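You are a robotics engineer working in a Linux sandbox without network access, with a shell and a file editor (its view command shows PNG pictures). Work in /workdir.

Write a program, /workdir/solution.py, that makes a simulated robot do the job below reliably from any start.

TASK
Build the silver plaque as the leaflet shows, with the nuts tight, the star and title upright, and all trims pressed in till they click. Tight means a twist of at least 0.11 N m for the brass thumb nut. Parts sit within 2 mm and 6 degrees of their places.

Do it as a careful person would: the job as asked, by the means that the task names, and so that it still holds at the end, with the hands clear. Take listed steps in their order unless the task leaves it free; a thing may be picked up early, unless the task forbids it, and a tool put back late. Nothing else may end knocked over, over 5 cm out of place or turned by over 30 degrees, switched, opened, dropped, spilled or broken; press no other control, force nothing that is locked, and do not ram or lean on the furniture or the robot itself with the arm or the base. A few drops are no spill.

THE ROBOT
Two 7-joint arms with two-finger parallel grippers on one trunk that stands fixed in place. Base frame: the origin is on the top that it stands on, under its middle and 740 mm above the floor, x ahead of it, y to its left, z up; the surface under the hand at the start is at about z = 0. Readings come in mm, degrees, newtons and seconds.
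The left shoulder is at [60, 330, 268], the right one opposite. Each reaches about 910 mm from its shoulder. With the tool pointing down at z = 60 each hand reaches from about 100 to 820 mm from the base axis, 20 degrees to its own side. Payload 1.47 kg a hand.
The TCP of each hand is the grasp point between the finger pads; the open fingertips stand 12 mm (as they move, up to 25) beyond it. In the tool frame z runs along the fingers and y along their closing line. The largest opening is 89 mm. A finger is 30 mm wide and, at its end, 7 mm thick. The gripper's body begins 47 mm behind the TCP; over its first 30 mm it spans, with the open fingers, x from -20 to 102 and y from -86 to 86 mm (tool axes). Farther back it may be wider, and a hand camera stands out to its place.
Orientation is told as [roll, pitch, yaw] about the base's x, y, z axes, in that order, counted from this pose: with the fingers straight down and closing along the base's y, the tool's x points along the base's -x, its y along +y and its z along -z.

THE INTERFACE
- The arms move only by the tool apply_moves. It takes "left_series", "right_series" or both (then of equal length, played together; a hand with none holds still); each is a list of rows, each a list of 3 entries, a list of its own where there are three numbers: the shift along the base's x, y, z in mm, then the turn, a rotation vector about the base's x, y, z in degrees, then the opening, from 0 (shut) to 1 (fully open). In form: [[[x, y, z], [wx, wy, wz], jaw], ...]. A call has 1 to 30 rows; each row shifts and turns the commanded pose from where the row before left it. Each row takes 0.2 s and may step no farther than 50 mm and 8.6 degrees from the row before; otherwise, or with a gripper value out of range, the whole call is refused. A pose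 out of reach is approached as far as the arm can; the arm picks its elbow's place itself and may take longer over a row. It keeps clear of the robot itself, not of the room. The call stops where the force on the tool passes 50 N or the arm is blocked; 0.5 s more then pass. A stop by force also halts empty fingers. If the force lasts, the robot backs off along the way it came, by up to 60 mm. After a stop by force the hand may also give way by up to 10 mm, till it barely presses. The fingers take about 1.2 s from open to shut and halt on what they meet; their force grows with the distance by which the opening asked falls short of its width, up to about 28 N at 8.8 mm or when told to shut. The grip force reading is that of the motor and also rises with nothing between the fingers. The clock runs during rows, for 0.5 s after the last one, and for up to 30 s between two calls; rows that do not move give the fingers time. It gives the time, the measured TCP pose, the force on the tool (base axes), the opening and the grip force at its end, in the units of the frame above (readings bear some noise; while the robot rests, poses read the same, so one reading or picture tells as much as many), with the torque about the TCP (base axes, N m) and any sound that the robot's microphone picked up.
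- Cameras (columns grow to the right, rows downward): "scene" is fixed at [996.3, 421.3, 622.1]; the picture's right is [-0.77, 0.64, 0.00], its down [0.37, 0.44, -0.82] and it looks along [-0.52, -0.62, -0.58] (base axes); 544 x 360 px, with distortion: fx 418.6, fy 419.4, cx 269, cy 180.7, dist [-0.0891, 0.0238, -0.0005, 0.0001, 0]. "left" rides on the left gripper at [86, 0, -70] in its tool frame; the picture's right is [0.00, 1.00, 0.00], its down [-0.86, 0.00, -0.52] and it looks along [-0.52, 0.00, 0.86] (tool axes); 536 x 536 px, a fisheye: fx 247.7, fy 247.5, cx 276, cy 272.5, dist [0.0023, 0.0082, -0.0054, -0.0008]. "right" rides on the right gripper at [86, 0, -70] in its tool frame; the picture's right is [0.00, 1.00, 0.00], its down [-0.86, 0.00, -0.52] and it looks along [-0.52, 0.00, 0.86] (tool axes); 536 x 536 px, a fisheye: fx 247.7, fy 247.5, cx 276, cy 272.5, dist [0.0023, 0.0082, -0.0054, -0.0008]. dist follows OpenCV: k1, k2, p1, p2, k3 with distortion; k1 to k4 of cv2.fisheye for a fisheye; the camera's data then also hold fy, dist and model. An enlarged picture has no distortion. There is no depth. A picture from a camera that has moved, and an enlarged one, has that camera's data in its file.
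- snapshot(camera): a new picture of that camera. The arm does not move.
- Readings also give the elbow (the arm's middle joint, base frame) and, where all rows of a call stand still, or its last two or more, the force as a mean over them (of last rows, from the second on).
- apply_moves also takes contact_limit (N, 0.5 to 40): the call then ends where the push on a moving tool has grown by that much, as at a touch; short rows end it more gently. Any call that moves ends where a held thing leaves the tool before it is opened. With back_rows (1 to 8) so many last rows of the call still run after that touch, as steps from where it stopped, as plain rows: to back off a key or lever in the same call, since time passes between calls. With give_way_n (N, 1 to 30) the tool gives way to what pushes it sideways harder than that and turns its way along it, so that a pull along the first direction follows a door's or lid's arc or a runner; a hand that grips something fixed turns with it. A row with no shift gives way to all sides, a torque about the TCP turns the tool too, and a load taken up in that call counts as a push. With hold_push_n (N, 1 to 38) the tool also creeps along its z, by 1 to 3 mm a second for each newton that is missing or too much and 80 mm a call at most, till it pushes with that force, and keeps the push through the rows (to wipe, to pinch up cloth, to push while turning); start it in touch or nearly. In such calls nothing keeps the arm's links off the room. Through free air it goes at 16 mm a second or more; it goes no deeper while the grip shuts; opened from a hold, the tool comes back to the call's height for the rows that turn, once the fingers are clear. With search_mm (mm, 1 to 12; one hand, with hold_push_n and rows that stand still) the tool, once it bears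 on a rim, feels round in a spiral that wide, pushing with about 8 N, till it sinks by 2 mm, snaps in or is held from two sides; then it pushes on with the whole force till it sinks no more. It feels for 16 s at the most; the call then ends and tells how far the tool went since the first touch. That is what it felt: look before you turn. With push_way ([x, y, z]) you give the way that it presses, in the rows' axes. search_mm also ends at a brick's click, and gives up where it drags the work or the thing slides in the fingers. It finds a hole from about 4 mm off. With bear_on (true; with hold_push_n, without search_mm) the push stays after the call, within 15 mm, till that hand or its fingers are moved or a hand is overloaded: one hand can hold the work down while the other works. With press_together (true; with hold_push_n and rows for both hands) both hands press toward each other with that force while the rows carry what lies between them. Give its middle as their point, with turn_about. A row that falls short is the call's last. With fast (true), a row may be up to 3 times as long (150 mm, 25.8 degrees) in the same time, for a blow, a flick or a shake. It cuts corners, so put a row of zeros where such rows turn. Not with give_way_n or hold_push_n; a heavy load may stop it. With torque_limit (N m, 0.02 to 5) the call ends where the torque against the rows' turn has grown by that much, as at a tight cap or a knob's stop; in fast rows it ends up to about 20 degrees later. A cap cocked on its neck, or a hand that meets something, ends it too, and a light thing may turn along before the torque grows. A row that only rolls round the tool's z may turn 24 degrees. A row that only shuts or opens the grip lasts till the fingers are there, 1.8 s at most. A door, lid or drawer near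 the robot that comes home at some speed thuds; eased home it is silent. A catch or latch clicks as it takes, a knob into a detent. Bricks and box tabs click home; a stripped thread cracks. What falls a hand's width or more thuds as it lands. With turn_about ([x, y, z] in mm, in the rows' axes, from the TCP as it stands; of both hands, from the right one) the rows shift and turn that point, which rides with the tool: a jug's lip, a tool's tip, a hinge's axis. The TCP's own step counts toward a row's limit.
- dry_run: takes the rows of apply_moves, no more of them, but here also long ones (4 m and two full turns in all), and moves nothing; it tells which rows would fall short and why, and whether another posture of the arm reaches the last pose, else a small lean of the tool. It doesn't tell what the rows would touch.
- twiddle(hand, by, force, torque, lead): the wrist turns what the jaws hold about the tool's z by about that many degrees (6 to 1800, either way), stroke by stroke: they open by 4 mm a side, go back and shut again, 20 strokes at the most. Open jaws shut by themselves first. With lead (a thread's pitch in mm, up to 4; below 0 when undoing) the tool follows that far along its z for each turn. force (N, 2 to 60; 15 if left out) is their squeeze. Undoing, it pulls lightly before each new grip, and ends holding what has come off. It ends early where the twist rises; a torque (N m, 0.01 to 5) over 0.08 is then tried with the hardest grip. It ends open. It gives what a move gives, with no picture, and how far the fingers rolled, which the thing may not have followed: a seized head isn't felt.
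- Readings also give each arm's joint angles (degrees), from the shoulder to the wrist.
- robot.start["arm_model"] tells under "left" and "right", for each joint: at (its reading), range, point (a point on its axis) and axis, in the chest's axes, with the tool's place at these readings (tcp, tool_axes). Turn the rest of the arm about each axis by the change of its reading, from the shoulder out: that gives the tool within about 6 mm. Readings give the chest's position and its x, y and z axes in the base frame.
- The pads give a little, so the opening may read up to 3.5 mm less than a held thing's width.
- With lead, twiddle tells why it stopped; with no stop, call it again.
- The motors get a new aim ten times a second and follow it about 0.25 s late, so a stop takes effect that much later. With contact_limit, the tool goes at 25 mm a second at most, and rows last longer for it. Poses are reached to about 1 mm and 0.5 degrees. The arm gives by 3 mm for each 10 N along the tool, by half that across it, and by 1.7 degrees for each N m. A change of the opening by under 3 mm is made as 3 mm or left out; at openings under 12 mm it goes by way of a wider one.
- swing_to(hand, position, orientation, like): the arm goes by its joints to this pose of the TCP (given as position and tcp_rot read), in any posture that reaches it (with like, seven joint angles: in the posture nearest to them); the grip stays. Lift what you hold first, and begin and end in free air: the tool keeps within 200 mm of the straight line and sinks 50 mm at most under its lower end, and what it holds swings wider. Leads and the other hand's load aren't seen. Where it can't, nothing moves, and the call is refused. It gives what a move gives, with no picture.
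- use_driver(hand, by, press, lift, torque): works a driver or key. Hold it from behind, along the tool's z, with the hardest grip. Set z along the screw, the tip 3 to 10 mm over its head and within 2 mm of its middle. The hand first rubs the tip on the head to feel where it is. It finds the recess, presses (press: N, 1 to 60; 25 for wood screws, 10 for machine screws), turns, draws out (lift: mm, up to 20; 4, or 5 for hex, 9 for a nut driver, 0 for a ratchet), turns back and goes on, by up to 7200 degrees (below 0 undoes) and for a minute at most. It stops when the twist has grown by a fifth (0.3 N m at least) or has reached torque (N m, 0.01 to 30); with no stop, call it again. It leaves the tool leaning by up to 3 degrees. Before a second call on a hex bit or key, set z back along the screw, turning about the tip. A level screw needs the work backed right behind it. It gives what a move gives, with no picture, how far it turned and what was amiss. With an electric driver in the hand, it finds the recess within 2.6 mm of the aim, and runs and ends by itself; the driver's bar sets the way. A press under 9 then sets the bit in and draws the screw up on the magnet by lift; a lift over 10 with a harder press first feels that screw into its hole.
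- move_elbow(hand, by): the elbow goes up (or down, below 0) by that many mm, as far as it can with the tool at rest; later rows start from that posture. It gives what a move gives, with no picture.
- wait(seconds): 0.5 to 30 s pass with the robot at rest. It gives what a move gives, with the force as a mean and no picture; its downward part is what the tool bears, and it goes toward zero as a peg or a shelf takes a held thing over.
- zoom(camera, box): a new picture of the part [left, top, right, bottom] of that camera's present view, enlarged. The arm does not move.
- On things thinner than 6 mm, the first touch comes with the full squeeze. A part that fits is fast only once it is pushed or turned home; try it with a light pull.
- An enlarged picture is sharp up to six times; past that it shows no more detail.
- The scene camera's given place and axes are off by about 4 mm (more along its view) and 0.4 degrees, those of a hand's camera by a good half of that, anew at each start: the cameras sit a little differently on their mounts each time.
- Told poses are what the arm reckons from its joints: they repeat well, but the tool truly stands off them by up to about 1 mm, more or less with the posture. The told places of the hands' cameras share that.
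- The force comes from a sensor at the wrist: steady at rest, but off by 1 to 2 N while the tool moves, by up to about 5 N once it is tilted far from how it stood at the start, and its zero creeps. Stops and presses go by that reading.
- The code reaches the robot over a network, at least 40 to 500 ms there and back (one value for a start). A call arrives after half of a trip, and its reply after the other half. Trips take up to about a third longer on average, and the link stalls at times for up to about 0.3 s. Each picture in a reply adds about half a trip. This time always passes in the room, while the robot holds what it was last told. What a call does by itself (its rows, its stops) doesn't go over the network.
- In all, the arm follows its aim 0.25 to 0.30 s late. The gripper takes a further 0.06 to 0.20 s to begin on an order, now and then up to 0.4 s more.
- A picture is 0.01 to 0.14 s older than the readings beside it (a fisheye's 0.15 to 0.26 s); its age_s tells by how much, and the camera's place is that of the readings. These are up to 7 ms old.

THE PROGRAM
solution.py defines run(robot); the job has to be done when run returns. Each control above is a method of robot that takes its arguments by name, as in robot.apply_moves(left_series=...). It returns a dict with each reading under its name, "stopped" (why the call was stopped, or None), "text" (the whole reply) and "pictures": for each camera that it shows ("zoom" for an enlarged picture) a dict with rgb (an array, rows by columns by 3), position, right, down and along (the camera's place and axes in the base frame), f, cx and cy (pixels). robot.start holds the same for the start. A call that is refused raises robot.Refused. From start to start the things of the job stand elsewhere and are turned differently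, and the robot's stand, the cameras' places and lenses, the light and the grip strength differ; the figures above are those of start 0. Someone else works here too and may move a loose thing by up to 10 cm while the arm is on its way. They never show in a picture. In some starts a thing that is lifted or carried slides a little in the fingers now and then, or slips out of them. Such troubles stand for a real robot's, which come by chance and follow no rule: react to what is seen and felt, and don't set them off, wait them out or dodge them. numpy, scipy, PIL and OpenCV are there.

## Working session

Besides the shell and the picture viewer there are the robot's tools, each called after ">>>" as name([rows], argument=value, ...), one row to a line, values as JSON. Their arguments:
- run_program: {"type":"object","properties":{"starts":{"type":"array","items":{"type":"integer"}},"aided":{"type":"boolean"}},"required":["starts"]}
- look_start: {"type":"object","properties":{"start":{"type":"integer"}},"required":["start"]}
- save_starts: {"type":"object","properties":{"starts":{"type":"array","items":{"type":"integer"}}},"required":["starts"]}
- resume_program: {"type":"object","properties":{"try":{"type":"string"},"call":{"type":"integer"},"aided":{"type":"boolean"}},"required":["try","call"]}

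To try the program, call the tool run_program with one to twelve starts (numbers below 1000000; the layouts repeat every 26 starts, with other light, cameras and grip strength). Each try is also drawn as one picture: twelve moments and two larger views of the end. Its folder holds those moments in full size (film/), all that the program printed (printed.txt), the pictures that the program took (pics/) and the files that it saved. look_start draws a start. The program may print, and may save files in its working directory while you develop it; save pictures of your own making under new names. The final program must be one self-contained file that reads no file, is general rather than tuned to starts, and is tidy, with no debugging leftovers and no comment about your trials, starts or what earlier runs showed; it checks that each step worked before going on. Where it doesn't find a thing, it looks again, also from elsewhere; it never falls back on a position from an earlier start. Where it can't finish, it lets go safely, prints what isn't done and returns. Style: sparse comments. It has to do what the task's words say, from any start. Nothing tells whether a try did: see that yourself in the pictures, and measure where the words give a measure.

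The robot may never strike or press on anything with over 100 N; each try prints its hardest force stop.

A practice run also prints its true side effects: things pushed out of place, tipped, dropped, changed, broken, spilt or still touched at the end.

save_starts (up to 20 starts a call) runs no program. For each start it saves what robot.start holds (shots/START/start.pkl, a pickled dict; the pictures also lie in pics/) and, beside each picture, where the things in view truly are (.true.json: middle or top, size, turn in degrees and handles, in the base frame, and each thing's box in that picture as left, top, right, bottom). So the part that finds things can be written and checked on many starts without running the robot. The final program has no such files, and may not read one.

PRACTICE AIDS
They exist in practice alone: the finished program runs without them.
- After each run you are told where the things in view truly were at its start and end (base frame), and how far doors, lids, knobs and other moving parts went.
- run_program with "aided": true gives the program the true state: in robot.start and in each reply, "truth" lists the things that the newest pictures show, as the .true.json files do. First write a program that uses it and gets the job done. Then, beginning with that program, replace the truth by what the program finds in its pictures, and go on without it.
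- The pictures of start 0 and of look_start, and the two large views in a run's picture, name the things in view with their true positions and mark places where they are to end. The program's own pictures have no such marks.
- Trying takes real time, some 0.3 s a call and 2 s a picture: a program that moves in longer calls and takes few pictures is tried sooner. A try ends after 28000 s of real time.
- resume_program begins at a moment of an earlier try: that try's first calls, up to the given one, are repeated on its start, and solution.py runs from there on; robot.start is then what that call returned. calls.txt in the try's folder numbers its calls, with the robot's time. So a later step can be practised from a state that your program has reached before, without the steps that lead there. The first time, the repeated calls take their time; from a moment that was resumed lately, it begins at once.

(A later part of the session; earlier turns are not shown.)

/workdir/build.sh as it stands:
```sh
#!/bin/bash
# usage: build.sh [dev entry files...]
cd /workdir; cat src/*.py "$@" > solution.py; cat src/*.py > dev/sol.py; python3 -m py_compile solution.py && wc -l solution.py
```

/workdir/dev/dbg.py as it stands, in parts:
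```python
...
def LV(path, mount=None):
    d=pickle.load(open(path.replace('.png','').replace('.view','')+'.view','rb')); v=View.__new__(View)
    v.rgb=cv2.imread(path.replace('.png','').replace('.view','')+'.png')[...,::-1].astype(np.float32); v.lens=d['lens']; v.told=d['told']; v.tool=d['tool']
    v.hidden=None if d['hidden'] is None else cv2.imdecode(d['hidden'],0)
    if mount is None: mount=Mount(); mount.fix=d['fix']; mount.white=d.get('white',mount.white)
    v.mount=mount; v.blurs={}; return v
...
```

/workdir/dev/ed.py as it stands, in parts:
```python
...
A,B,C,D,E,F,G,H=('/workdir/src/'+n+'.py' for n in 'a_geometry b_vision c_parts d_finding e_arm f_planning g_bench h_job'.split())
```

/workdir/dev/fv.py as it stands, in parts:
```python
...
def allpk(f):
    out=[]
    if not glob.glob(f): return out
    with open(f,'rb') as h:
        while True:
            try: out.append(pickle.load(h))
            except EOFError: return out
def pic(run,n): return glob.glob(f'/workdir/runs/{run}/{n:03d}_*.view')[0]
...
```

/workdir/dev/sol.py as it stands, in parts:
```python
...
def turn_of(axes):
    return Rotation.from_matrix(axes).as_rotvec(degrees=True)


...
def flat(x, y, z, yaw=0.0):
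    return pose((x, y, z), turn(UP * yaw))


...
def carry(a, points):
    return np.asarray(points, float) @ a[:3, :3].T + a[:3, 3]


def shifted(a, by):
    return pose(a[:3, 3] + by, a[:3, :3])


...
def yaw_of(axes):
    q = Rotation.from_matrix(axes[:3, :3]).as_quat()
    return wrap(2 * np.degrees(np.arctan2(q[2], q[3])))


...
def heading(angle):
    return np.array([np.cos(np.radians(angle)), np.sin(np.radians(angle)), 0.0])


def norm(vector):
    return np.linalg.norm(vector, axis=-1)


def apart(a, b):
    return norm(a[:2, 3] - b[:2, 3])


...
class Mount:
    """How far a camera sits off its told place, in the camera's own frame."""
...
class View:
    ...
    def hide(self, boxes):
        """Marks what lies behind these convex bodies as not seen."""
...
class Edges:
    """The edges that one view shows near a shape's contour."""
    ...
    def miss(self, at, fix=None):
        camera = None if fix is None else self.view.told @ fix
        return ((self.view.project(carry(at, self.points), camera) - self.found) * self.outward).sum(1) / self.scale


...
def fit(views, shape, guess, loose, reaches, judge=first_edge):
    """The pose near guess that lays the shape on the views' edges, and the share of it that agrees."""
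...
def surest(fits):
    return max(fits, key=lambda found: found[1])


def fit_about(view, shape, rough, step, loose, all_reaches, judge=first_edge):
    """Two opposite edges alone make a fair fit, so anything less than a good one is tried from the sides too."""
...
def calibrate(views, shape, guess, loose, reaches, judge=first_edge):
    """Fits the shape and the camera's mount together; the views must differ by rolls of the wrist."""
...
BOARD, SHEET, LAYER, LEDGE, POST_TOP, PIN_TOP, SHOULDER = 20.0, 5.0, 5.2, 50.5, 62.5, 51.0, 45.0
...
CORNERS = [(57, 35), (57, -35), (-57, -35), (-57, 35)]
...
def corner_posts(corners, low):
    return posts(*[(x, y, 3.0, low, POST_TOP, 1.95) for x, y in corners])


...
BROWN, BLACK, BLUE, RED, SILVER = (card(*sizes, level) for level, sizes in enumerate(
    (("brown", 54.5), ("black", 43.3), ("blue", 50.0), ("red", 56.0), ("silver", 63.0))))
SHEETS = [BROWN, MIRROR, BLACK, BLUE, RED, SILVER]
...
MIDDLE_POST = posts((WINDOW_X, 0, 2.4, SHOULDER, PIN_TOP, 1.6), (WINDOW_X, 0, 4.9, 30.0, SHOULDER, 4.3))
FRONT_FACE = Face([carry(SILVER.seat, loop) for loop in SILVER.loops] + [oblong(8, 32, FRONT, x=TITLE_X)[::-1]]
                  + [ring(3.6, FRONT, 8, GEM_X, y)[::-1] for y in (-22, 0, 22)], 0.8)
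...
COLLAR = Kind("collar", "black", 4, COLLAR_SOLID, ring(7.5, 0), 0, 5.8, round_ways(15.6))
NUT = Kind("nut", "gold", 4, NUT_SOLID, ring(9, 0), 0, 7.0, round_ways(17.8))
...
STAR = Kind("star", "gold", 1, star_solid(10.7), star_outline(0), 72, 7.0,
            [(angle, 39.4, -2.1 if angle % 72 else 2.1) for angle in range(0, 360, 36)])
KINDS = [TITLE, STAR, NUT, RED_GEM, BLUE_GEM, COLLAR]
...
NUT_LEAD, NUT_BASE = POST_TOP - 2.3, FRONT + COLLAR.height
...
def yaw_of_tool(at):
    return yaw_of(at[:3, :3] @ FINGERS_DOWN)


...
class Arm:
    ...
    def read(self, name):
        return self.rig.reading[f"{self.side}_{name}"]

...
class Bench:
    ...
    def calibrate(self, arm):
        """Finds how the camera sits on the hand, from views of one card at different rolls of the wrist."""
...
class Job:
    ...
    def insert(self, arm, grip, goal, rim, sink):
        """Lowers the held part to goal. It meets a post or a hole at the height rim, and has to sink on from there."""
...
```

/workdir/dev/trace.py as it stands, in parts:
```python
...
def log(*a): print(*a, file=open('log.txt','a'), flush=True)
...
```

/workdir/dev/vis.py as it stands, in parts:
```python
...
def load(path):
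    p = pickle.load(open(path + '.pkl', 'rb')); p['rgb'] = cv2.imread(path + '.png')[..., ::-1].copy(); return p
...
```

```bash
cd /workdir && cat dev/fv.py; cat src/d_finding.py | head -150
```

```text
"""overlay logged fits: fv.py run picno [picno...]"""
import sys; sys.path.insert(0,'/workdir/dev')
from dbg import *
def allpk(f):
    out=[]
    if not glob.glob(f): return out
    with open(f,'rb') as h:
        while True:
            try: out.append(pickle.load(h))
            except EOFError: return out
def pic(run,n): return glob.glob(f'/workdir/runs/{run}/{n:03d}_*.view')[0]
import json
def JV(path):
    d=json.load(open(path.replace('.png','.json'))); d['rgb']=cv2.imread(path)[...,::-1].copy(); d.setdefault('model',None); return View(d,Mount())


def ramp(value, low, high):
    return np.clip((value - low) / (high - low), 0, 1)


def disc(radius):
    return cv2.getStructuringElement(cv2.MORPH_ELLIPSE, (2 * int(radius) + 1,) * 2)


def correlate(image, kernel):
    return cv2.filter2D(image.astype(np.float32), -1, kernel.astype(np.float32))


def white_of(rgb):
    """The camera's colour cast, from the brightest of the nearly grey pixels."""
    pixels = cv2.blur(rgb, (5, 5)).reshape(-1, 3)
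    top = pixels.max(1)
    pixels = pixels[(top - pixels.min(1) < 0.22 * top) & (top < 245) & (top > 90)]
    if len(pixels) < 500:
        return np.ones(3, np.float32)
    white = np.median(pixels[pixels[:, 1] >= np.median(pixels[:, 1])], 0)
    return white / white.mean()


def evidence(rgb, colour, scale, gleam=0.0):
    """How much each pixel, at scale pixels per mm, looks like a part of that colour; black gleams from above."""
    r, g, b = cv2.split(cv2.GaussianBlur(rgb, (0, 0), 0.8))
    top = np.maximum(np.maximum(r, g), b) + 15
    if colour == "gold":
        return ramp((np.minimum(1.15 * r, g) - b) / top, 0.17, 0.29)
    if colour == "red":
        return ramp((r - 1.3 * g + 0.3 * np.minimum(b, g + 20)) / top, 0.18, 0.32)
    if colour == "blue":
        return ramp((b - np.maximum(r, g)) / top, 0.10, 0.22)
    not_mat = ramp((g - r) / top, 0.17, 0.09)
    grey = not_mat * ramp((r - b) / top, 0.14, 0.07) * ramp((b - g) / top, 0.22, 0.14)
    around = spread(g, cv2.MORPH_CLOSE, 13 * scale)
    darker = ramp(1 - g / (around + 1), 0.12, 0.28)
    alone = 1 - spread(not_mat * ramp(g / (around + 1), 0.7, 0.85), cv2.MORPH_OPEN, 11 * scale)
    bright = max(np.percentile(g, 98), 2 * np.average(g, weights=1.001 - not_mat) * (not_mat.mean() < 0.9))
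    return grey * np.maximum(darker, alone * ramp(g / bright - gleam, 0.66, 0.5))


def shade(rgb, colour):
    """How much each pixel looks like a wide face of that colour."""
    if colour in ("red", "blue"):
        return evidence(rgb, colour, 1.0)
    r, g, b = cv2.split(rgb)
    top = rgb.max(-1) + 15
    light = top / np.percentile(top, 97)
    if colour == "brown":
        return ramp((g - b) / top, 0.08, 0.16) * ramp((r - g) / top, 0.04, 0.1)
    if colour == "board":
        return ramp((r - g) / top, -0.06, 0.03) * ramp(light, 0.85, 0.6) * ramp((r - b) / top, 0.55, 0.4)
    grey = ramp(np.ptp(rgb, axis=-1) / top, 0.26, 0.16)
    return grey * {"black": ramp(light, 0.62, 0.42), "silver": ramp(light, 0.42, 0.62), "grey": 1.0}[colour]


def spread(image, operation, radius):
    """A morphological operation with a wide disc, worked out on a smaller picture."""
    shrink = max(1.0, radius / 16)
    small = cv2.resize(image, None, fx=1 / shrink, fy=1 / shrink, interpolation=cv2.INTER_AREA)
    return cv2.resize(cv2.morphologyEx(small, operation, disc(radius / shrink)), image.shape[::-1])


class TopView:
    """A view laid out on the level z, with rows along x and columns along y."""

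    def __init__(self, view, low, high, z, cell=0.6):
        self.low, self.z, self.cell = np.array(low[:2], float), z, cell
        x, y = np.meshgrid(*(np.arange(a, b, cell) for a, b in zip(low[:2], high[:2])), indexing="ij")
        self.points = np.dstack([x, y, np.full_like(x, z)])
        pixels = view.project(self.points)
        self.rgb = view.sample(pixels, view.blurred(0.4 * cell * view.scale(self.points.mean((0, 1)))) if cell > 1 else None)
        self.rgb[..., :3] /= view.mount.white
        self.shown = view.shows(pixels, 0)

    def stamp(self, outline, size):
        mask = np.zeros((2 * size + 1,) * 2, np.uint8)
        corners = ((outline[:, 1::-1] / self.cell + size) * 16).round().astype(np.int32)
        return cv2.fillPoly(mask, [corners], 1, shift=4).astype(np.float32)

    def matches(self, seen, outline, yaws, least):
        """Poses at which the outline is filled, and its surroundings are not, best first."""
        size, scores = int((norm(outline[:, :2]).max() + 7) / self.cell), []
        for yaw in yaws:
            inside = self.stamp(carry(flat(0, 0, 0, yaw), outline), size)
            around = cv2.dilate(inside, disc(6 / self.cell)) - cv2.dilate(inside, disc(2.5 / self.cell))
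            scores.append(correlate(seen * self.shown, inside / inside.sum() - 1.2 * around / around.sum()))
        return self.peaks(np.array(scores), yaws, least, 10)

    def outlines(self, loops, colours, period=360):
        """Poses at which edges run along the loops and the face between them has one of the colours, best first."""
        light = cv2.GaussianBlur(np.log(self.rgb + 20), (0, 0), 0.8)
        down, right = np.gradient(light, axis=(0, 1))
        slant = ((down + 1j * right) ** 2).sum(-1)
        slant = slant / (abs(slant) + 0.03 ** 2) * cv2.erode(self.shown.astype(np.uint8), disc(2))
        tint = np.max([shade(self.rgb, colour) for colour in colours], 0) * self.shown
        edge, size = Face(loops, self.cell), int(norm(loops[0][:, :2]).max() / self.cell) + 4
        yaws, scores = np.arange(0, period, 3 if size * self.cell > 100 else 5), []
        for yaw in yaws:
            at = flat(0, 0, 0, yaw)
            along = carry(at, edge.tangents)
            lines = np.zeros((2 * size + 1,) * 2, complex)
            cells = (carry(at, edge.points)[:, :2] / self.cell + size).round().astype(int)
            np.add.at(lines, tuple(cells.T), -(along[:, 0] + 1j * along[:, 1]) ** 2 / len(cells))
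            sharp = sum(correlate(part(slant), part(lines)) for part in (np.real, np.imag))
            face = abs(sum(self.stamp(carry(at, loop), size) * (-1) ** k for k, loop in enumerate(loops)))
            scores.append(sharp * (0.25 + correlate(tint, face / face.sum())))
        return self.peaks(np.array(scores), yaws, 0.3, 25)

    def peaks(self, scores, yaws, least, spacing):
        best, found = scores.max(0) * self.shown, []
        while len(found) < 12:
            at = np.unravel_index(best.argmax(), best.shape)
            if best[at] < least:
                break
            found.append((float(best[at]), flat(*self.points[at], yaws[scores[:, at[0], at[1]].argmax()])))
            best[norm(self.points - self.points[at]) < spacing] = 0
        return found

    def rim(self, at):
        """The share of the way round a small thing on which it has a sharp edge."""
        rays = np.array([heading(angle) for angle in range(0, 360, 15)])
        cells = ((at[:2, 3] + rays[:, None, :2] * np.arange(3.5, 12, self.cell)[:, None] - self.low) / self.cell)
        cells = cells.astype(np.float32)
        profile = cv2.remap(cv2.GaussianBlur(self.rgb, (0, 0), 0.8), cells[..., 1], cells[..., 0], cv2.INTER_LINEAR)
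        change = norm(profile[:, 3:] - profile[:, :-3]) / ((profile[:, 3:] + profile[:, :-3]).mean(-1) + 40)
        return float(np.mean(ramp(change.max(1), 0.08, 0.2)))

    def small_parts(self):
        """(kind, score, pose) of all that looks like a small part."""
        seen = {colour: evidence(self.rgb, colour, 1 / self.cell, 0.2) for colour in ("gold", "red", "blue", "black")}
        found = []
        for kind in KINDS:
            yaws = np.arange(0, kind.period or 1, 9)
            for score, at in self.matches(seen[kind.colour], kind.outline, yaws, 0.66 if kind.period else 0.45):
                score *= self.rim(at) if kind is COLLAR else 1
                if score > 0.42:
                    found.append((kind, score, at))
                    corners = (carry(at, kind.outline)[:, 1::-1] - self.low[::-1]) / self.cell
                    for image in seen.values():
                        cv2.fillPoly(image, [corners.round().astype(np.int32)], 0)
        return found


def beside(layer, steps, pixels):
    """The layer's values so many pixels inward and outward."""
    stride = max(1, int(round(pixels / (steps[1] - steps[0]))))
```

```bash
cd /workdir && cat dev/dbg.py | head -60; ./build.sh >/dev/null; cat > /tmp/cal1.py <<'EOF'
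import sys; sys.path.insert(0,'/workdir/dev')
from fv import *
import sol
run='039_start118'
vs=[LV(pic(run,n)) for n in range(4,9)]
m=Mount()
for v in vs: v.mount=m
at0=flat(389.85,-139.67,14,-179.9)
for v in vs:
    a,q=fit([v],BLUE.face,at0,(9,9,2,0,0,4),(9,5,3,2,1,1)); print(a[:3,3].round(2),round(yaw_of(a),2),round(q,2))
at,q=sol.calibrate(vs,BLUE.face,at0,(9,9,.1,.1,.1,3),(9,5,3,2,1,1)); print(at[:3,3],q,m.fix[:3,3],turn_of(m.fix[:3,:3]))
for v in vs:
    e=Edges(v,BLUE.face,at,1,first_edge); ms=e.miss(at); print(len(ms),np.mean(e.weight*np.exp(-(ms/.5)**2)).round(2), end=' | ')
    a,q=fit([v],BLUE.face,at,(9,9,2,0,0,4),(3,2,1,1)); print((a[:3,3]-at[:3,3]).round(2),round(yaw_of(a)-yaw_of(at),2),round(q,2))
EOF
python3 /tmp/cal1.py; grep "^#" runs/039_start118/log.txt | head -12 | cut -c1-170
```

```text
import sys; sys.path.insert(0,'/workdir'); sys.path.insert(0,'/workdir/dev')
from sol import *
import pickle, glob, json
from vis import load, loadj
from mont import mont
np.set_printoptions(precision=2, suppress=True, linewidth=160)
def V(path, mount): return View(load(path), mount)
def overlay(view, items, k=1, crop=None):
    im = cv2.resize(view.rgb[..., 2::-1].astype(np.uint8), None, fx=k, fy=k, interpolation=cv2.INTER_CUBIC)
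    allp=[]
    for (shape, at), col in zip(items, [(0,255,255),(255,0,255),(0,0,255),(255,255,0)]*9):
        p, t = shape.contour(carry(inverse(at), view.place)); u = (view.project(carry(at, p)) + .5) * k - .5; allp.append(u)
        for q in u:
            if abs(q).max()<1e4: cv2.circle(im, tuple(int(round(v*8)) for v in q), 5, col, -1, cv2.LINE_AA, 3)
    if crop:
        u=np.concatenate(allp); c=(u.min(0)+u.max(0))/2; r=(u.max(0)-u.min(0)).max()/2*crop
        im=cv2.getRectSubPix(im,(int(2*r),int(2*r)),tuple(map(float,c)))
    return im
def p6(a): return np.r_[a[:3,3], turn_of(a[:3,:3])]
def show(ims, cols=3, size=500): mont('/workdir/v/a.png', ims, cols, size)
def rect(hx,hy,c=0,cx=0,cy=0,z=0):
    p=[(hx,hy-c),(hx-c,hy),(-hx+c,hy),(-hx,hy-c),(-hx,-hy+c),(-hx+c,-hy),(hx-c,-hy),(hx,-hy+c)] if c else [(hx,hy),(-hx,hy),(-hx,-hy),(hx,-hy)]
    return np.array([(x+cx,y+cy,z) for x,y in p],float)
def rectify(view, at, x0,x1,y0,y1,z=0,res=0.1,grid=5):
    X,Y=np.meshgrid(np.arange(x0,x1,res),np.arange(y1,y0,-res))
    im=cv2.remap(view.rgb,*view.project(carry(at,np.stack([X,Y,X*0+z],-1))).astype(np.float32).transpose(2,0,1),cv2.INTER_CUBIC)
    im=np.clip(im,0,255).astype(np.uint8)[...,::-1].copy()
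    if grid:
        for x in np.arange(np.ceil(x0/grid)*grid,x1,grid):
            for y in np.arange(np.ceil(y0/grid)*grid,y1,grid):
                cv2.circle(im,(int(round((x-x0)/res)),int(round((y1-y)/res))),2 if (x%(2*grid)==0 and y%(2*grid)==0) else 1,(0,255,255) if x or y else (0,0,255),-1)
    return im
def LV(path, mount=None):
    d=pickle.load(open(path.replace('.png','').replace('.view','')+'.view','rb')); v=View.__new__(View)
    v.rgb=cv2.imread(path.replace('.png','').replace('.view','')+'.png')[...,::-1].astype(np.float32); v.lens=d['lens']; v.told=d['told']; v.tool=d['tool']
    v.hidden=None if d['hidden'] is None else cv2.imdecode(d['hidden'],0)
    if mount is None: mount=Mount(); mount.fix=d['fix']; mount.white=d.get('white',mount.white)
    v.mount=mount; v.blurs={}; return v
def rundir(i): return f'/workdir/runs/005_start{i}' if i<2 else f'/workdir/runs/006_start{i}' if i<14 else f'/workdir/runs/007_start{i}'

import sol
BYNAME={k.name:k for k in sol.KINDS}
def captures(run):
    found,white=pickle.load(open(run+'/found.pkl','rb'))
    for n,(k,s,a) in enumerate(found):
        vs=[LV(f) for f in sorted(glob.glob(f'{run}/*_p{n:02d}_*.view'))]
        for v in vs: v.mount.white=white
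        yield n,BYNAME[k],a,vs
[ 389.66 -138.51   12.47] -179.95 0.98
[ 390.74 -139.04   14.03] -179.75 0.97
[ 389.75 -141.96   13.79] -179.85 0.98
[ 392.18 -143.3    13.84] -179.91 0.95
[ 392.72 -142.56   13.81] -179.69 0.99
[ 391.61 -140.89   14.  ] 0.7756994051456763 [-4.1   1.38 -0.9 ] [ 0.59  0.61 -0.2 ]
302 0.94 | [-0.11  0.08  0.02] 0.01 0.98
299 0.91 | [ 0.17 -0.08  0.25] 0.03 0.97
302 0.81 | [ 0.25 -0.14  0.01] 0.09 0.95
302 0.77 | [-0.05 -0.29  0.  ] -0.13 0.9
302 0.45 | [-0.85  0.45  1.37] 0.3 0.92
#1 1s r swivel<travel<look_from 0 [447.9, -117.1, 249.3] [0.0, 0.0, -0.1] F [0.0, 0.4, 0.2] Tz 0.01 gap 88.7 0.1 q [49, -6, -19, 120, -2, 66, -149] 
#2 4s r go<travel<look_from 12 [469.6, -386.4, 270.1] [0.1, 0.3, -90.2] F [0.2, 0.0, 0.2] Tz 0.0 gap 88.7 0.1 q [24, -14, -29, 123, -7, 70, -92] 
#4 12s r go<travel<park 6 [449.3, -600.4, 270.5] [-0.2, 0.0, -90.0] F [0.1, 0.0, 0.2] Tz 0.0 gap 88.7 0.0 q [13, -1, -47, 110, -1, 70, -124] 
#6 16s l go<travel<look_from 12 [387.5, -56.3, 135.1] [-0.1, 0.0, 89.9] F [0.2, 0.2, -0.3] Tz 0.0 gap 36.0 0.1 q [41, 13, 10, 117, -3, 50, -38] 
#8 18s l go<travel<look_from 5 [426.4, -61.0, 129.6] [0.0, -0.1, 65.0] F [0.0, 0.3, -0.2] Tz 0.0 gap 36.0 0.1 q [36, 19, 12, 110, -5, 52, -65] 
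#10 20s l go<travel<look_from 3 [389.5, -140.1, 150.7] [-0.1, -0.1, 65.0] F [0.1, 0.2, 0.0] Tz 0.0 gap 36.0 0.1 q [43, 25, 14, 98, -7, 58, -55] 
#12 23s l go<travel<look_from 12 [390.5, -139.1, 150.2] [0.2, -0.1, 150.0] F [0.2, 0.3, 0.0] Tz 0.0 gap 36.0 0.0 q [55, 24, 0, 98, 0, 58, 24] 
#14 26s l go<travel<look_from 12 [390.1, -139.1, 150.2] [0.0, 0.0, -125.1] F [0.0, 0.2, -0.2] Tz 0.0 gap 36.0 0.0 q [65, 24, -12, 98, 6, 58, 106] 
#16 27s l go<travel<look_from 3 [360.4, -221.1, 130.3] [-0.2, 0.0, -110.0] F [0.3, -0.1, 0.0] Tz 0.0 gap 36.0 0.0 q [70, 37, -12, 83, 8, 62, 127] 
#19 33s l go<travel<look_from 21 [470.4, 386.3, 270.2] [0.0, 0.3, 90.1] F [0.1, 0.0, -0.2] Tz 0.0 gap 36.0 0.1 q [48, -20, -50, 122, -15, 71, -85] 
#21 36s l go<travel<look_from 7 [470.6, 135.2, 270.8] [0.1, 0.3, 90.1] F [0.1, 0.3, -0.4] Tz 0.0 gap 36.0 0.0 q [58, -5, -32, 115, -3, 70, -62] 
#23 39s l go<travel<look_from 5 [436.4, 98.4, 134.8] [0.0, -0.3, 90.0] F [0.1, 0.0, -0.1] Tz 0.0 gap 36.0 0.1 q [59, 2, -27, 131, 1, 47, -59] 
```

>>> save_starts(starts=[118])

```text
shots/118: start.pkl, pics/000_scene.true.json, pics/000_right.true.json, pics/000_left.true.json
```

```bash
cd /workdir && cat > /tmp/s1.py <<'EOF'
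import sys; sys.path.insert(0,'/workdir/dev')
from fv import *
import re
for run in sorted(glob.glob('/workdir/runs/03[26789]_start*')):
    F=allpk(run+'/fits.pkl'); by={}
    for n,w,g,a,q in F:
        if 'sight' in w and (n not in by or q>by[n][0]): by[n]=(q,(a-g)[:2,3])
    R=[by[n] for n in sorted(by)]
    L=open(run+'/log.txt').read()
    cal=re.findall(r'   calibrate .* q (\S+)',L)
    side=[ 'L' if norm(LV(pic(run.split('/')[-1],n)).tool[:3,3])>0 and yaw_of_tool(LV(pic(run.split('/')[-1],n)).tool)>0 else 'R' for n in []]
    print(run[-12:],cal,' '.join('%d/%.1f'%(q*100,norm(d)) for q,d in R[:14]), 'search',L.count(' search<'))
EOF
python3 /tmp/s1.py | cut -c1-170
```

```text
Traceback (most recent call last):
  File "/tmp/s1.py", line 9, in <module>
    L=open(run+'/log.txt').read()
      ~~~~^^^^^^^^^^^^^^^^
FileNotFoundError: [Errno 2] No such file or directory: '/workdir/runs/032_start63/log.txt'
```

```bash
cd /workdir && sed -i "s#glob.glob('/workdir/runs/03\[26789\]_start\*')#[r[:-8] for r in glob.glob('/workdir/runs/03[16789]_start*/log.txt')]#" /tmp/s1.py && python3 /tmp/s1.py | cut -c1-170; python3 - <<'EOF'
import json
d=json.load(open('/workdir/shots/118/pics/000_scene.true.json'))
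for t in (d if isinstance(d,list) else d.get('things',d)):
    s=json.dumps(t)
    if 'blue c' in s or 'plaque' in s or 'back' in s: print(s[:260])
EOF
```

```text
/036_start73 ['0.79', '0.92'] 88/0.7 82/0.6 85/0.3 87/0.4 85/0.6 85/0.5 91/1.0 90/0.4 85/0.3 90/0.4 85/1.6 89/1.4 92/0.9 91/0.8 search 0
/036_start74 ['0.85', '0.78'] 75/2.0 87/0.9 61/1.8 68/1.8 40/0.7 76/1.0 89/1.2 90/1.0 91/0.2 91/0.6 85/0.6 87/0.6 88/1.0 84/1.0 search 1
/036_start75 ['0.97', '0.95'] 84/0.4 74/0.2 81/0.2 83/0.2 82/0.3 83/0.5 93/0.5 90/0.4 87/0.7 84/0.6 87/0.1 92/0.4 90/0.5 93/0.3 search 0
/036_start76 ['0.96', '0.95'] 83/0.2 90/0.0 78/0.2 84/0.1 84/0.4 83/0.4 89/0.2 90/0.5 86/0.8 81/0.5 83/0.4 87/0.4 90/0.6 80/0.7 search 0
/036_start77 ['0.88', '0.94'] 88/0.3 81/0.1 84/0.3 86/0.6 85/0.4 88/0.4 91/0.5 89/0.9 84/0.6 89/0.2 84/0.2 84/0.5 88/0.3 86/0.4 search 0
/036_start79 ['0.93', '0.80'] 76/0.1 91/0.4 71/0.8 70/0.1 77/1.3 81/0.8 94/0.1 91/0.3 91/0.4 93/0.4 89/0.2 94/0.2 89/0.6 88/0.7 search 0
/036_start80 ['0.90', '0.90'] 81/0.1 93/0.2 82/0.3 82/0.5 84/0.1 84/0.1 88/0.5 89/0.7 93/0.7 89/0.6 87/0.6 87/1.0 82/1.0 92/1.2 search 0
/036_start81 ['0.87', '0.80'] 79/0.9 43/0.6 80/0.1 84/0.7 83/0.5 85/0.6 93/0.8 92/0.9 88/0.5 85/0.2 89/0.6 91/0.7 92/0.4 89/0.1 search 0
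/036_start83 ['0.79', '0.84'] 77/0.3 91/0.5 74/0.3 80/0.5 79/0.6 81/0.5 88/1.0 89/1.0 90/0.5 90/1.1 84/0.4 86/0.4 86/1.0 82/1.0 search 0
/036_start84 ['0.78', '0.90'] 87/0.9 94/0.3 86/0.2 86/1.0 86/0.9 85/0.5 92/1.3 90/1.2 81/0.8 81/1.0 81/1.2 84/1.2 80/1.1 77/1.3 search 2
/036_start85 ['0.95', '0.86'] 84/0.3 91/0.9 83/0.3 86/0.2 83/0.7 83/0.2 94/0.4 92/0.9 89/0.2 91/0.4 85/0.4 87/0.4 90/0.3 88/0.7 search 0
/036_start86 ['0.87', '0.88'] 84/0.5 93/0.5 80/0.4 82/0.7 83/0.0 80/1.0 93/1.5 88/0.9 85/1.2 81/0.9 85/0.7 87/0.8 92/0.6 81/1.0 search 0
s/037_start0 ['0.96', '0.87'] 82/0.3 search 0
s/037_start1 ['0.88', '0.91'] 83/0.4 81/0.4 80/0.1 83/0.2 86/0.4 86/0.0 search 0
/037_start12 ['0.85', '0.87'] 79/0.3 79/0.3 79/0.2 76/0.4 84/0.4 80/0.3 83/0.3 search 0
/037_start14 ['0.90', '0.95'] 87/0.3 88/0.3 84/0.1 85/0.1 85/0.5 87/0.2 search 0
/037_start17 ['0.93', '0.87'] 81/0.4 85/0.2 83/0.5 85/0.4 84/0.4 87/0.4 search 0
/037_start20 ['0.88', '0.94'] 84/0.5 85/0.3 85/0.2 87/0.2 87/0.2 88/0.5 search 0
/037_start22 ['0.90', '0.91'] 83/0.9 82/0.2 83/0.2 83/0.3 84/0.3 search 0
/037_start24 ['0.93', '0.96'] 82/0.2 89/0.5 80/0.4 80/0.6 82/0.7 search 0
s/037_start3 ['0.91', '0.92'] 77/0.8 65/0.2 76/0.5 83/0.2 80/0.4 77/0.5 search 0
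s/037_start4 ['0.85', '0.90'] 83/0.1 76/0.3 80/0.8 82/0.4 85/0.2 search 0
s/037_start6 ['0.85', '0.86'] 80/0.4 82/1.0 82/0.8 79/0.8 78/0.8 77/1.1 search 0
s/037_start9 ['0.91', '0.92'] 91/0.3 85/0.4 search 0
038_start100 ['0.88', '0.83'] 81/0.4 88/0.3 74/0.9 79/0.5 78/0.6 81/0.3 87/1.3 93/0.6 95/0.8 93/1.2 82/0.8 86/0.3 91/0.9 84/0.8 search 0
038_start101 ['0.96', '0.93'] 90/0.5 80/0.4 82/0.3 87/0.2 85/0.2 87/0.4 89/0.6 86/0.8 90/0.5 88/0.6 84/0.4 90/0.3 89/0.1 91/0.7 search 0
038_start102 ['0.94', '0.91'] 90/0.9 92/0.8 86/1.0 90/0.5 87/1.3 89/0.4 92/0.1 91/0.7 93/1.0 88/0.4 86/0.6 88/0.4 92/0.2 88/0.5 search 0
038_start103 ['0.84', '0.89'] 86/1.2 81/0.5 85/0.3 89/0.7 85/0.3 83/0.4 93/0.5 92/0.4 87/0.7 89/0.4 87/0.4 88/0.3 92/0.6 88/0.5 search 0
038_start104 ['0.96', '0.93'] 84/0.4 90/0.7 83/0.4 85/0.3 82/0.7 85/0.2 93/0.7 87/0.7 87/0.7 91/0.1 85/0.4 90/0.5 88/0.5 93/0.4 search 0
038_start105 ['0.96', '0.93'] 83/0.1 90/0.1 83/0.7 88/0.2 86/0.3 89/0.4 94/0.6 86/0.2 88/0.4 94/0.7 88/1.1 91/0.8 80/0.4 search 0
038_start106 ['0.84', '0.86'] 83/0.8 90/0.4 80/0.4 81/0.7 84/0.5 84/0.4 90/0.3 86/0.3 88/0.4 86/0.7 82/0.1 87/0.1 82/0.5 85/0.9 search 0
038_start107 ['0.88', '0.89'] 85/0.9 95/0.9 82/0.9 85/0.5 79/1.0 86/0.7 93/0.6 94/0.9 88/0.9 84/0.5 84/0.7 87/0.6 89/0.2 92/0.8 search 0
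038_start108 ['0.86', '0.91'] 85/0.1 80/0.1 82/0.3 86/0.3 84/0.3 85/0.3 90/0.2 91/0.8 90/0.8 88/0.3 86/0.8 93/0.7 92/0.7 91/0.5 search 0
038_start109 ['0.94', '0.86'] 77/0.2 92/0.5 76/0.3 78/0.2 80/0.3 80/0.2 92/1.2 90/0.7 92/0.4 81/0.6 83/0.8 87/0.5 83/0.5 85/0.7 search 0
038_start110 ['0.84', '0.91'] 76/0.6 90/0.8 85/1.0 82/0.5 81/0.9 83/1.0 94/0.9 85/1.0 93/1.5 68/0.2 72/1.4 74/0.6 70/1.2 search 0
038_start111 ['0.86', '0.88'] 82/0.7 91/0.0 77/1.0 82/0.5 81/0.7 84/0.5 90/0.7 93/0.8 90/0.6 87/0.2 85/0.6 84/0.4 87/0.3 84/0.7 search 0
039_start112 ['0.91', '0.90'] 83/0.1 93/0.2 80/0.4 85/0.0 84/0.4 84/0.3 84/0.3 93/0.3 89/0.1 87/0.5 83/0.5 search 0
039_start113 ['0.87', '0.92'] 89/0.4 83/0.5 85/0.1 89/0.2 88/0.5 86/0.5 93/0.9 91/0.7 90/0.9 87/0.6 search 0
039_start114 ['0.81', '0.92'] 85/0.4 77/0.3 83/1.1 83/0.6 83/0.5 84/0.4 91/0.1 87/0.4 91/0.5 93/0.7 search 0
039_start115 ['0.88', '0.88'] 83/0.1 79/0.5 79/0.1 83/0.3 81/0.3 81/0.5 89/0.7 84/1.2 87/0.8 90/0.8 search 0
039_start116 ['0.90', '0.93'] 89/0.1 79/0.2 85/0.4 88/0.3 87/0.2 87/0.3 94/0.5 88/0.2 88/1.0 90/0.3 search 0
039_start117 ['0.86', '0.89'] 84/0.4 77/0.1 80/0.3 87/0.2 85/0.4 86/0.3 92/0.7 91/0.6 83/0.1 86/0.5 search 0
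039_start118 ['0.78', '0.89'] 86/0.9 80/0.5 78/1.3 85/0.6 85/0.6 86/0.8 40/0.6 91/2.3 45/1.4 37/0.3 80/1.7 search 1
039_start119 ['0.86', '0.92'] 85/0.0 79/0.5 85/0.2 86/0.3 86/0.5 84/0.6 93/0.8 93/0.3 86/1.1 91/0.4 search 0
{"name": "plaque back", "centre": [433.0, 14.0, 31.0], "size": [126.0, 170.0, 63.0], "yaw": 95.0, "tilt": 0, "foot_top_z": [0.0, 63.0], "box": [278, 147, 355, 219]}
```

```bash
cd /workdir && grep -n "see_plaque \|====\|TROUBLE\|sight<\|DROP\|FREE\|stopped" runs/039_start118/log.txt | grep -v "force on the'" | awk -F: '$1>560' | sed 's/fit fit_about<fit_plaque<//; s/  */ /g' | cut -c1-150 | uniq -f1 | head -90
```

```text
564: see_plaque [435.18 15.23 0.34] tilt 0 yaw -175.0 d [ 2.93 -2.57 0.34 0. 0. -0.85] q 0.89
571: fit surest<sight<bring [434.51 15.82 0. ] tilt 0 yaw -175.0 d [-0.67 0.6 0. 0. 0. 0. ] q 0.67
572: fit surest<sight<bring [434.38 17.39 0. ] tilt 0 yaw -175.0 d [-0.8 2.16 0. 0. 0. 0. ] q 0.91
584:==== step 12 collar after call 441 real 1288
598: see_plaque [436.25 16.16 -0.08] tilt 0 yaw -175.0 d [ 2.08 -1.07 -0.08 0. 0. 0. ] q 0.91
599: see_plaque [436.25 16.16 -0.08] tilt 0 yaw -175.0 d [ 2.08 -1.07 -0.08 0. 0. 0. ] q 0.90
605: fit surest<sight<bring [436.15 15.63 0. ] tilt 0 yaw -175.0 d [-0.1 -0.53 0. 0. 0. 0. ] q 0.42
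606: fit surest<sight<bring [435.02 15.6 0. ] tilt 0 yaw -175.0 d [-1.23 -0.56 0. 0. 0. 0. ] q 0.45
618:==== step 13 collar after call 466 real 1354
629: see_plaque [435.63 15.35 0.43] tilt 0 yaw -175.0 d [ 1.19 -0.62 0.43 0. 0. -0.03] q 0.89
630: see_plaque [435.64 15.35 0.42] tilt 0 yaw -175.0 d [ 1.19 -0.62 0.42 0. 0. -0.03] q 0.89
636: fit surest<sight<bring [435.38 15.55 0. ] tilt 0 yaw -175.0 d [-0.26 0.2 0. 0. 0. 0. ] q 0.37
637: fit surest<sight<bring [435.38 15.42 0. ] tilt 0 yaw -175.0 d [-0.25 0.08 0. 0. 0. 0. ] q 0.37
638:!!!! TROUBLE the plaque is not where it was ['put_collar', 'bring', 'sight']
641:#480 780s l feel<put_back<let_go 18 [626.9, 162.3, 27.1] [0.3, 0.0, 179.8] F [0.5, -0.3, 0.9] Tz 0.01 gap 15.7 19.2 q [40, 42, -28, 97, 26, 47, 0]
649: see_plaque [434.65 15.62 0.16] tilt 0 yaw -175.1 d [-0.98 0.27 0.16 0. 0. -0.05] q 0.89
680: see_plaque [435.15 15.55 0.12] tilt 0 yaw -175.0 d [ 0.5 -0.07 0.12 0. 0. 0.06] q 0.89
681: see_plaque [435.15 15.55 0.12] tilt 0 yaw -175.0 d [ 0.5 -0.07 0.12 0. 0. 0.05] q 0.89
687: fit surest<sight<bring [435.54 15.39 0. ] tilt 0 yaw -175.0 d [ 0.39 -0.16 0. 0. 0. 0. ] q 0.38
688: fit surest<sight<bring [433.44 15.77 0. ] tilt 0 yaw -175.0 d [-1.71 0.22 0. 0. 0. 0. ] q 0.80
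697:==== step 14 star after call 523 real 1506
708: see_plaque [433.76 15.82 0.08] tilt 0 yaw -175.1 d [ 0.32 0.63 0.08 0. 0. -0.12] q 0.84
709: see_plaque [433.76 15.82 0.08] tilt 0 yaw -175.1 d [ 0.32 0.63 0.08 0. 0. -0.13] q 0.84
713: DROP star at [403.1 7.7 101.4] in plaque [ 31.23 5.49 101.4 ]
717:==== step 15 star after call 537 real 1527
729: see_plaque [435.27 14.88 0.55] tilt 0 yaw -175.0 d [ 1.51 -0.93 0.55 0. 0. 0.12] q 0.88
786:#595 988s l feel<set_down<cycle 13 [524.1, 286.3, 32.6] [0.0, -0.1, 125.2] F [0.6, -0.6, 0.7] Tz 0.01 gap 39.6 24.3 q [41, 23, -35, 129, 23, 35, -
796:==== step 16 star after call 603 real 1668
807: see_plaque [435.09 15.31 0.26] tilt 0 yaw -175.0 d [-0.18 0.43 0.26 0. 0. -0.01] q 0.89
808: see_plaque [435.09 15.31 0.27] tilt 0 yaw -175.0 d [-0.19 0.43 0.27 0. 0. -0.01] q 0.89
812: DROP star at [413.2 22.1 121.8] in plaque [ 21.22 -8.66 121.8 ]
813:==== step 17 star after call 614 real 1688
825: see_plaque [435.28 14.96 0.19] tilt 0 yaw -175.1 d [ 0.19 -0.35 0.19 0. 0. -0.04] q 0.88
872: FREE lift_out star [419.33 19.32 40.63] tilt 47 yaw 54.9 in plaque [15.52 -5.72 40.63]
894:#681 1171s l feel<set_down<lift_out 13 [373.2, 237.0, 52.4] [-0.1, -0.2, 144.9] F [0.4, -0.4, 0.6] Tz 0.0 gap 10.4 22.5 q [70, -10, -57, 157, -18,
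904: FREED True cpu 25
915:#698 1209s l feel<set_down<tidy 13 [544.7, 199.0, 29.7] [0.0, 65.0, 124.2] F [0.3, -0.6, 0.3] Tz -0.02 gap 41.2 26.9 q [22, 30, -25, 136, 117, 67,
936:#716 1245s l feel<set_down<cycle 13 [523.9, 287.4, 33.0] [0.0, -0.2, 145.1] F [0.5, -0.5, 0.4] Tz 0.0 gap 39.6 24.1 q [43, 24, -37, 128, 24, 35, -
946:==== step 18 star after call 724 real 2066
957: see_plaque [436.82 14.87 -0.78] tilt 0 yaw -176.2 d [ 1.54 -0.09 -0.78 0. 0. -1.11] q 0.07
958: see_plaque [437.41 13.8 -0.51] tilt 0 yaw -177.7 d [ 2.13 -1.16 -0.51 0. 0. -2.58] q 0.08
959: see_plaque [415.03 11.41 1.12] tilt 0 yaw 179.9 d [-0.33 -1.83 1.12 0. 0. -5. ] q 0.31
960: see_plaque [415.03 11.41 1.12] tilt 0 yaw 179.9 d [-0.33 -1.84 1.12 0. 0. -5.01] q 0.32
961: see_plaque [453.54 16.39 0.32] tilt 0 yaw -175.1 d [-1.67 -0.29 0.32 0. 0. -0.07] q 0.06
962: see_plaque [451.9 15.67 0.38] tilt 0 yaw -175.8 d [-3.31 -1.01 0.38 0. 0. -0.74] q 0.08
963: see_plaque [438.4 -4.7 -0.34] tilt 0 yaw -175.7 d [ 1.4 0.27 -0.34 0. 0. -0.62] q 0.03
964: see_plaque [438.58 -4.83 -1.07] tilt 0 yaw -175.1 d [ 1.58 0.14 -1.07 0. 0. -0.04] q 0.04
965: see_plaque [435.46 36.43 0.36] tilt 0 yaw -174.2 d [1.9 1.54 0.36 0. 0. 0.9 ] q 0.04
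966: see_plaque [436.66 43.39 0.53] tilt 0 yaw 179.8 d [ 3.1 8.5 0.53 0. 0. -5.12] q 0.46
970: see_plaque [415.85 43.15 1.11] tilt 0 yaw -0.2 d [ 1.85 1.12 1.11 0. 0. -0.16] q 0.90
975: DROP star at [404.5 53.5 114. ] in plaque [ 11.38 -10.32 114. ]
976:==== step 19 star after call 738 real 2097
995: see_plaque [415.44 43.52 0.35] tilt 0 yaw 179.8 d [-0.41 0.37 0.35 0. 0. -0.05] q 0.89
996: see_plaque [415.44 43.52 0.36] tilt 0 yaw 179.8 d [-0.41 0.37 0.36 0. 0. -0.05] q 0.89
1028:#781 1351s l feel<set_down<tidy 13 [394.4, 240.8, 34.8] [0.0, -22.5, -155.1] F [0.2, -0.3, 0.4] Tz -0.02 gap 39.6 21.7 q [28, 12, -20, 137, 21, 5
1048:#798 1383s l feel<set_down<cycle 13 [388.7, 235.8, 32.4] [-0.1, -0.3, 125.0] F [0.7, -0.3, 1.1] Tz 0.0 gap 39.6 24.9 q [43, 1, -27, 155, 0, 24, -
1058:==== step 20 red gem after call 806 real 2304
1069: see_plaque [414.52 45.53 0.3 ] tilt 0 yaw 179.3 d [-0.92 2.01 0.3 0. 0. -0.46] q 0.69
1071: see_plaque [394.92 45.74 0.18] tilt 0 yaw 179.3 d [-0.52 2.14 0.18 0. 0. -0.45] q 0.51
1072: see_plaque [401.39 45.66 0.19] tilt 0 yaw 179.3 d [ 5.95 2.07 0.19 0. 0. -0.44] q 0.56
1073: see_plaque [435.77 45.26 0.21] tilt 0 yaw 179.3 d [ 0.33 1.82 0.21 0. 0. -0.45] q 0.51
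1074: see_plaque [435.79 45.26 0.21] tilt 0 yaw 179.3 d [ 0.35 1.82 0.21 0. 0. -0.44] q 0.51
1075: see_plaque [414.1 21.95 0.87] tilt 0 yaw 179.3 d [-1.27 -1.58 0.87 0. 0. -0.44] q 0.30
1076: see_plaque [414.11 21.93 0.86] tilt 0 yaw 179.3 d [-1.26 -1.59 0.86 0. 0. -0.47] q 0.30
1077: see_plaque [415.09 62.96 0.65] tilt 0 yaw 178.7 d [-0.42 -0.56 0.65 0. 0. -1.12] q 0.14
1078: see_plaque [415.16 65.42 0.62] tilt 0 yaw 178.7 d [-0.35 1.9 0.62 0. 0. -1.13] q 0.13
1082: DROP red gem at [395.1 42.1 110.8] in plaque [ 19.37 3.66 110.8 ]
1083:==== step 21 red gem after call 817 real 2332
1095: see_plaque [414.65 45.71 0.43] tilt 0 yaw 179.4 d [0.14 0.18 0.43 0. 0. 0.03] q 0.70
1096: see_plaque [414.65 45.71 0.43] tilt 0 yaw 179.4 d [0.13 0.18 0.43 0. 0. 0.03] q 0.70
1156:!!!! TROUBLE the fingers met something over the red gem ['cycle', 'fetch', '<genexpr>', 'tidy', 'pick', '_take2', 'take', 'close_on']
1172: see_plaque [414.74 45.79 0.56] tilt 0 yaw 179.4 d [0.09 0.08 0.56 0. 0. 0.09] q 0.69
1173: see_plaque [414.75 45.79 0.56] tilt 0 yaw 179.4 d [0.1 0.08 0.56 0. 0. 0.09] q 0.69
1174: see_plaque [394.74 45.97 0.45] tilt 0 yaw 179.4 d [0.09 0.03 0.45 0. 0. 0.08] q 0.51
1175: see_plaque [401.51 45.9 0.45] tilt 0 yaw 179.4 d [ 6.86 -0.04 0.45 0. 0. 0.09] q 0.56
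1176: see_plaque [435.86 45.57 0.44] tilt 0 yaw 179.5 d [1.21 0.08 0.44 0. 0. 0.11] q 0.53
1177: see_plaque [436.46 45.56 0.45] tilt 0 yaw 179.5 d [1.81 0.08 0.45 0. 0. 0.1 ] q 0.53
1178: see_plaque [414.47 25.6 1.05] tilt 0 yaw 179.3 d [ 0.05 -0.12 1.05 0. 0. -0.04] q 0.20
1179: see_plaque [414.4 21.58 1.09] tilt 0 yaw 179.4 d [-0.02 -4.13 1.09 0. 0. -0. ] q 0.30
1180: see_plaque [415.35 65.19 0.85] tilt 0 yaw 178.8 d [ 0.48 -0.52 0.85 0. 0. -0.58] q 0.14
1181: see_plaque [414.94 71.18 1.02] tilt 0 yaw 179.4 d [0.07 5.46 1.02 0. 0. 0.04] q 0.19
1312:#1002 1738s l feel<set_down<cycle 13 [504.2, 171.8, 35.9] [-0.3, -0.1, 125.0] F [0.9, 0.2, 0.7] Tz 0.01 gap 14.0 23.5 q [37, 20, -17, 128, 10, 33
1322:==== step 22 title after call 1010 real 2788
1333: see_plaque [416.1 46.25 0.54] tilt 0 yaw 179.3 d [ 1.35 0.46 0.54 0. 0. -0.16] q 0.89
1338: DROP title at [401.7 54.2 115.4] in plaque [ 14.5 -7.76 115.4 ]
1339:==== step 23 title after call 1021 real 2810
1351: see_plaque [415.43 45.95 0.13] tilt 0 yaw 179.3 d [-0.67 -0.3 0.13 0. 0. 0.02] q 0.89
1386: FREE lift_out title [418.31 56.64 44.25] tilt 99 yaw 178.3 in plaque [ -2.75 -10.72 44.25]
1405:#1075 1860s l grip<close_on<take 1 [413.7, 54.8, 71.5] [-0.3, 0.1, 40.2] F [2.2, -1.5, 1.4] Tz 0.05 gap 12.4 15.4 q [39, 10, -2, 133, 1, 36, -103
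1424: FREED True cpu 15
```

```bash
cd /workdir && cat dev/ed.py; cat > /tmp/s2.py <<'EOF'
import sys; sys.path.insert(0,'/workdir/dev')
from fv import *
import re
rng=np.random.default_rng(0)
def cases(run):
    F=allpk(run+'/fits.pkl'); L=open(run+'/log.txt').read().split('\n'); name=None; kinds={}
    for l in L:
        m=re.match(r'   TAKE (.*?) \[',l)
        if m: name=m[1]
        m=re.match(r'   pic (\d+)_sight',l)
        if m: kinds[int(m[1])]=name
    K={k.name:k for k in KINDS+SHEETS}
    for n,name in kinds.items():
        S=[f for f in F if f[0]==n and 'sight' in f[1]]; H=[f for f in F if f[0]==n-1 and 'check_held' in f[1]]
        if not S or not H: continue
        held=surest([(H[0][3],H[0][4]),(H[1][3],H[1][4]-.12)])[0]
        kind=K[name]; view=LV(pic(run.split('/')[-1],n)); view.hide([carry(view.tool@held,kind.points)])
        g=S[0][2]; at,q=surest([(f[3],f[4]) for f in S])
        if kind in SHEETS: t=corner_posts(CORNERS,LEDGE)
        elif kind in (COLLAR,NUT):
            c=min(CORNERS,key=lambda c:norm(carry(g,(*c,0))[:2]-view.tool[:2,3])); t=corner_posts([c],LEDGE if kind is COLLAR else NUT_BASE)
        else: t=MIDDLE_POST if kind is STAR else FRONT_FACE
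        yield n,kind,view,t,g,at,q
def new(view,t,g,step=3):
    loose=(1.5,1.5,0,0,0,np.ptp(t.points[:,0])>50)
    return fit_about(view,t,g,step,loose,[(r,1.3,.8,.8) for r in (1.3,2.5)],first_edge if t is FRONT_FACE else any_edge)
bad=0;tot=0
for run in sorted(r[:-8] for r in glob.glob('/workdir/runs/03[69]_start*/log.txt')):
    for n,kind,view,t,g,at,q in cases(run):
        if q<0.7:
            a2,q2=new(view,t,g); print(run[-12:],n,kind.name,'old %.2f'%q,(at-g)[:2,3],'new %.2f'%q2,(a2-g)[:2,3])
        elif rng.random()<0.4:
            off=3.5*heading(rng.uniform(0,360)); a2,q2=new(view,t,shifted(at,off)); tot+=1
            if apart(a2,at)>0.6: bad+=1; print('   off',run[-12:],n,kind.name,'%.2f %.2f'%(q,q2),(a2-at)[:2,3],off[:2])
print(bad,tot)
EOF
time python3 /tmp/s2.py
```

```text
def sub(path, old, new, count=1):
    s=open(path).read(); assert s.count(old)>=1,(path,old); open(path,'w').write(s.replace(old,new,count))
def between(path, start, end, new):
    s=open(path).read(); a=s.index(start); b=s.index(end,a) if end else len(s); open(path,'w').write(s[:a]+new+s[b:])
A,B,C,D,E,F,G,H=('/workdir/src/'+n+'.py' for n in 'a_geometry b_vision c_parts d_finding e_arm f_planning g_bench h_job'.split())
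   off /036_start73 128 collar 0.90 0.71 [-0.01 -4.01] [ 2.19 -2.73]
/036_start74 93 black card old 0.61 [-0.61  1.73] new 0.61 [-0.02  2.61]
/036_start74 97 blue card old 0.69 [-1.28  1.2 ] new 0.69 [-1.28  1.2 ]
/036_start74 101 red card old 0.41 [0.18 0.67] new 0.73 [-1.87  1.11]
   off /036_start74 120 collar 0.91 0.47 [-0.09  3.15] [2.31 2.63]
   off /036_start74 176 star 0.83 0.71 [ 1.7  -2.62] [ 1.74 -3.04]
   off /036_start77 128 collar 0.90 0.73 [ 0.24 -3.92] [-0.67 -3.43]
   off /036_start77 176 star 0.80 0.72 [-0.41  3.28] [0.18 3.5 ]
   off /036_start79 77 black card 0.71 0.68 [-0.32 -0.55] [-3.  -1.8]
   off /036_start79 156 star 0.81 0.71 [-0.9  -1.44] [-2.32  2.62]
   off /036_start80 107 blue card 0.82 0.51 [1.6  0.58] [ 2.31 -2.63]
   off /036_start80 111 red card 0.85 0.63 [-0.33  0.56] [-2.56  2.38]
/036_start81 73 mirror tile old 0.44 [ 0.56 -0.08] new 0.44 [ 2.66 -0.69]
   off /036_start81 85 red card 0.84 0.49 [1.56 0.67] [2.21 2.71]
   off /036_start83 114 collar 0.90 0.71 [ 0.31 -5.5 ] [-0.53 -3.46]
/036_start83 162 blue gem old 0.68 [-0.38 -0.66] new 0.68 [-0.38 -0.66]
/036_start83 168 blue gem old 0.69 [ 0.27 -1.07] new 0.69 [ 0.27 -1.07]
   off /036_start84 83 mirror tile 0.94 0.48 [-1.05  0.04] [-1.61 -3.11]
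   off 039_start113 143 collar 0.92 0.70 [ 0.18 -5.43] [-1.16 -3.3 ]
   off 039_start117 100 blue card 0.88 0.49 [-1.47 -0.38] [-2.11  2.8 ]
   off 039_start117 120 collar 0.84 0.64 [-0.21 -4.09] [ 2.09 -2.8 ]
039_start118 107 collar old 0.41 [ 0.32 -0.46] new 0.66 [-1.93 -0.38]
039_start118 115 collar old 0.45 [-1.23 -0.56] new 0.91 [-2.07 -0.5 ]
039_start118 119 collar old 0.37 [-0.25  0.08] new 0.82 [-2.34  0.19]
15 111
real	0m13.335s
user	0m12.424s
sys	0m0.421s
```

```bash
cd /workdir && python3 - <<'EOF'
s=open('/tmp/s2.py').read()
a=s.index('def new'); b=s.index('bad=0')
s=s[:a]+'''def new(view,t,g):
    loose=(1.5,1.5,0,0,0,np.ptp(t.points[:,0])>50)
    J=first_edge if t is FRONT_FACE else any_edge
    T=[fit([view],t,g,loose,(r,1.3,.8,.8),J) for r in (1.3,2.5)]
    if surest(T)[1]<0.78:
        T+=[fit([view],t,shifted(g,2.5*heading(w)),loose,(1.8,1.3,.8,.8),J) for w in range(0,360,45)]
    return max(T,key=lambda f:f[1]-0.02*apart(f[0],g))
'''+s[b:]
s=s.replace("if q<0.7:","if q<0.78:").replace("a2,q2=new(view,t,g); print(","a2,q2=new(view,t,g)\n            if apart(a2,at)>0.3: print(").replace("rng.random()<0.4","1").replace("03[69]_","03[689]_")
open('/tmp/s3.py','w').write(s)
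EOF
time python3 /tmp/s3.py
```

```text
   off /036_start74 89 mirror tile 0.88 0.65 [0.66 0.9 ] [-1.08  3.33]
/036_start74 93 black card old 0.61 [-0.61  1.73] new 0.63 [-1.6  1.5]
/036_start74 101 red card old 0.41 [0.18 0.67] new 0.73 [-1.86  1.09]
   off /036_start79 89 silver card 0.81 0.69 [-0.32 -0.53] [-0.85 -3.4 ]
/036_start81 73 mirror tile old 0.44 [ 0.56 -0.08] new 0.93 [ 1.63 -1.17]
   off /036_start83 90 mirror tile 0.92 0.49 [-0.63  1.68] [-2.99  1.82]
   off /036_start84 83 mirror tile 0.94 0.50 [0.88 0.05] [3.49 0.22]
/036_start86 157 star old 0.74 [-1.06 -0.13] new 0.83 [-1.49  0.47]
   off 038_start102 69 mirror tile 0.93 0.58 [-0.56  1.01] [1.14 3.31]
   off 038_start106 96 mirror tile 0.90 0.70 [0.47 0.56] [3.39 0.88]
   off 038_start107 73 mirror tile 0.95 0.72 [-0.45  0.89] [-0.66  3.44]
038_start108 438 blue gem old 0.67 [-0.41 -0.07] new 0.67 [ 0.4  -0.06]
   off 038_start109 88 mirror tile 0.92 0.64 [-0.03  0.78] [-2.75  2.16]
039_start118 107 collar old 0.41 [ 0.32 -0.46] new 0.92 [-2.14  1.91]
039_start118 115 collar old 0.45 [-1.23 -0.56] new 0.91 [-2.07 -0.5 ]
039_start118 119 collar old 0.37 [-0.25  0.08] new 0.82 [-2.34  0.21]
8 466
real	0m56.373s
user	0m55.289s
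sys	0m0.448s
```

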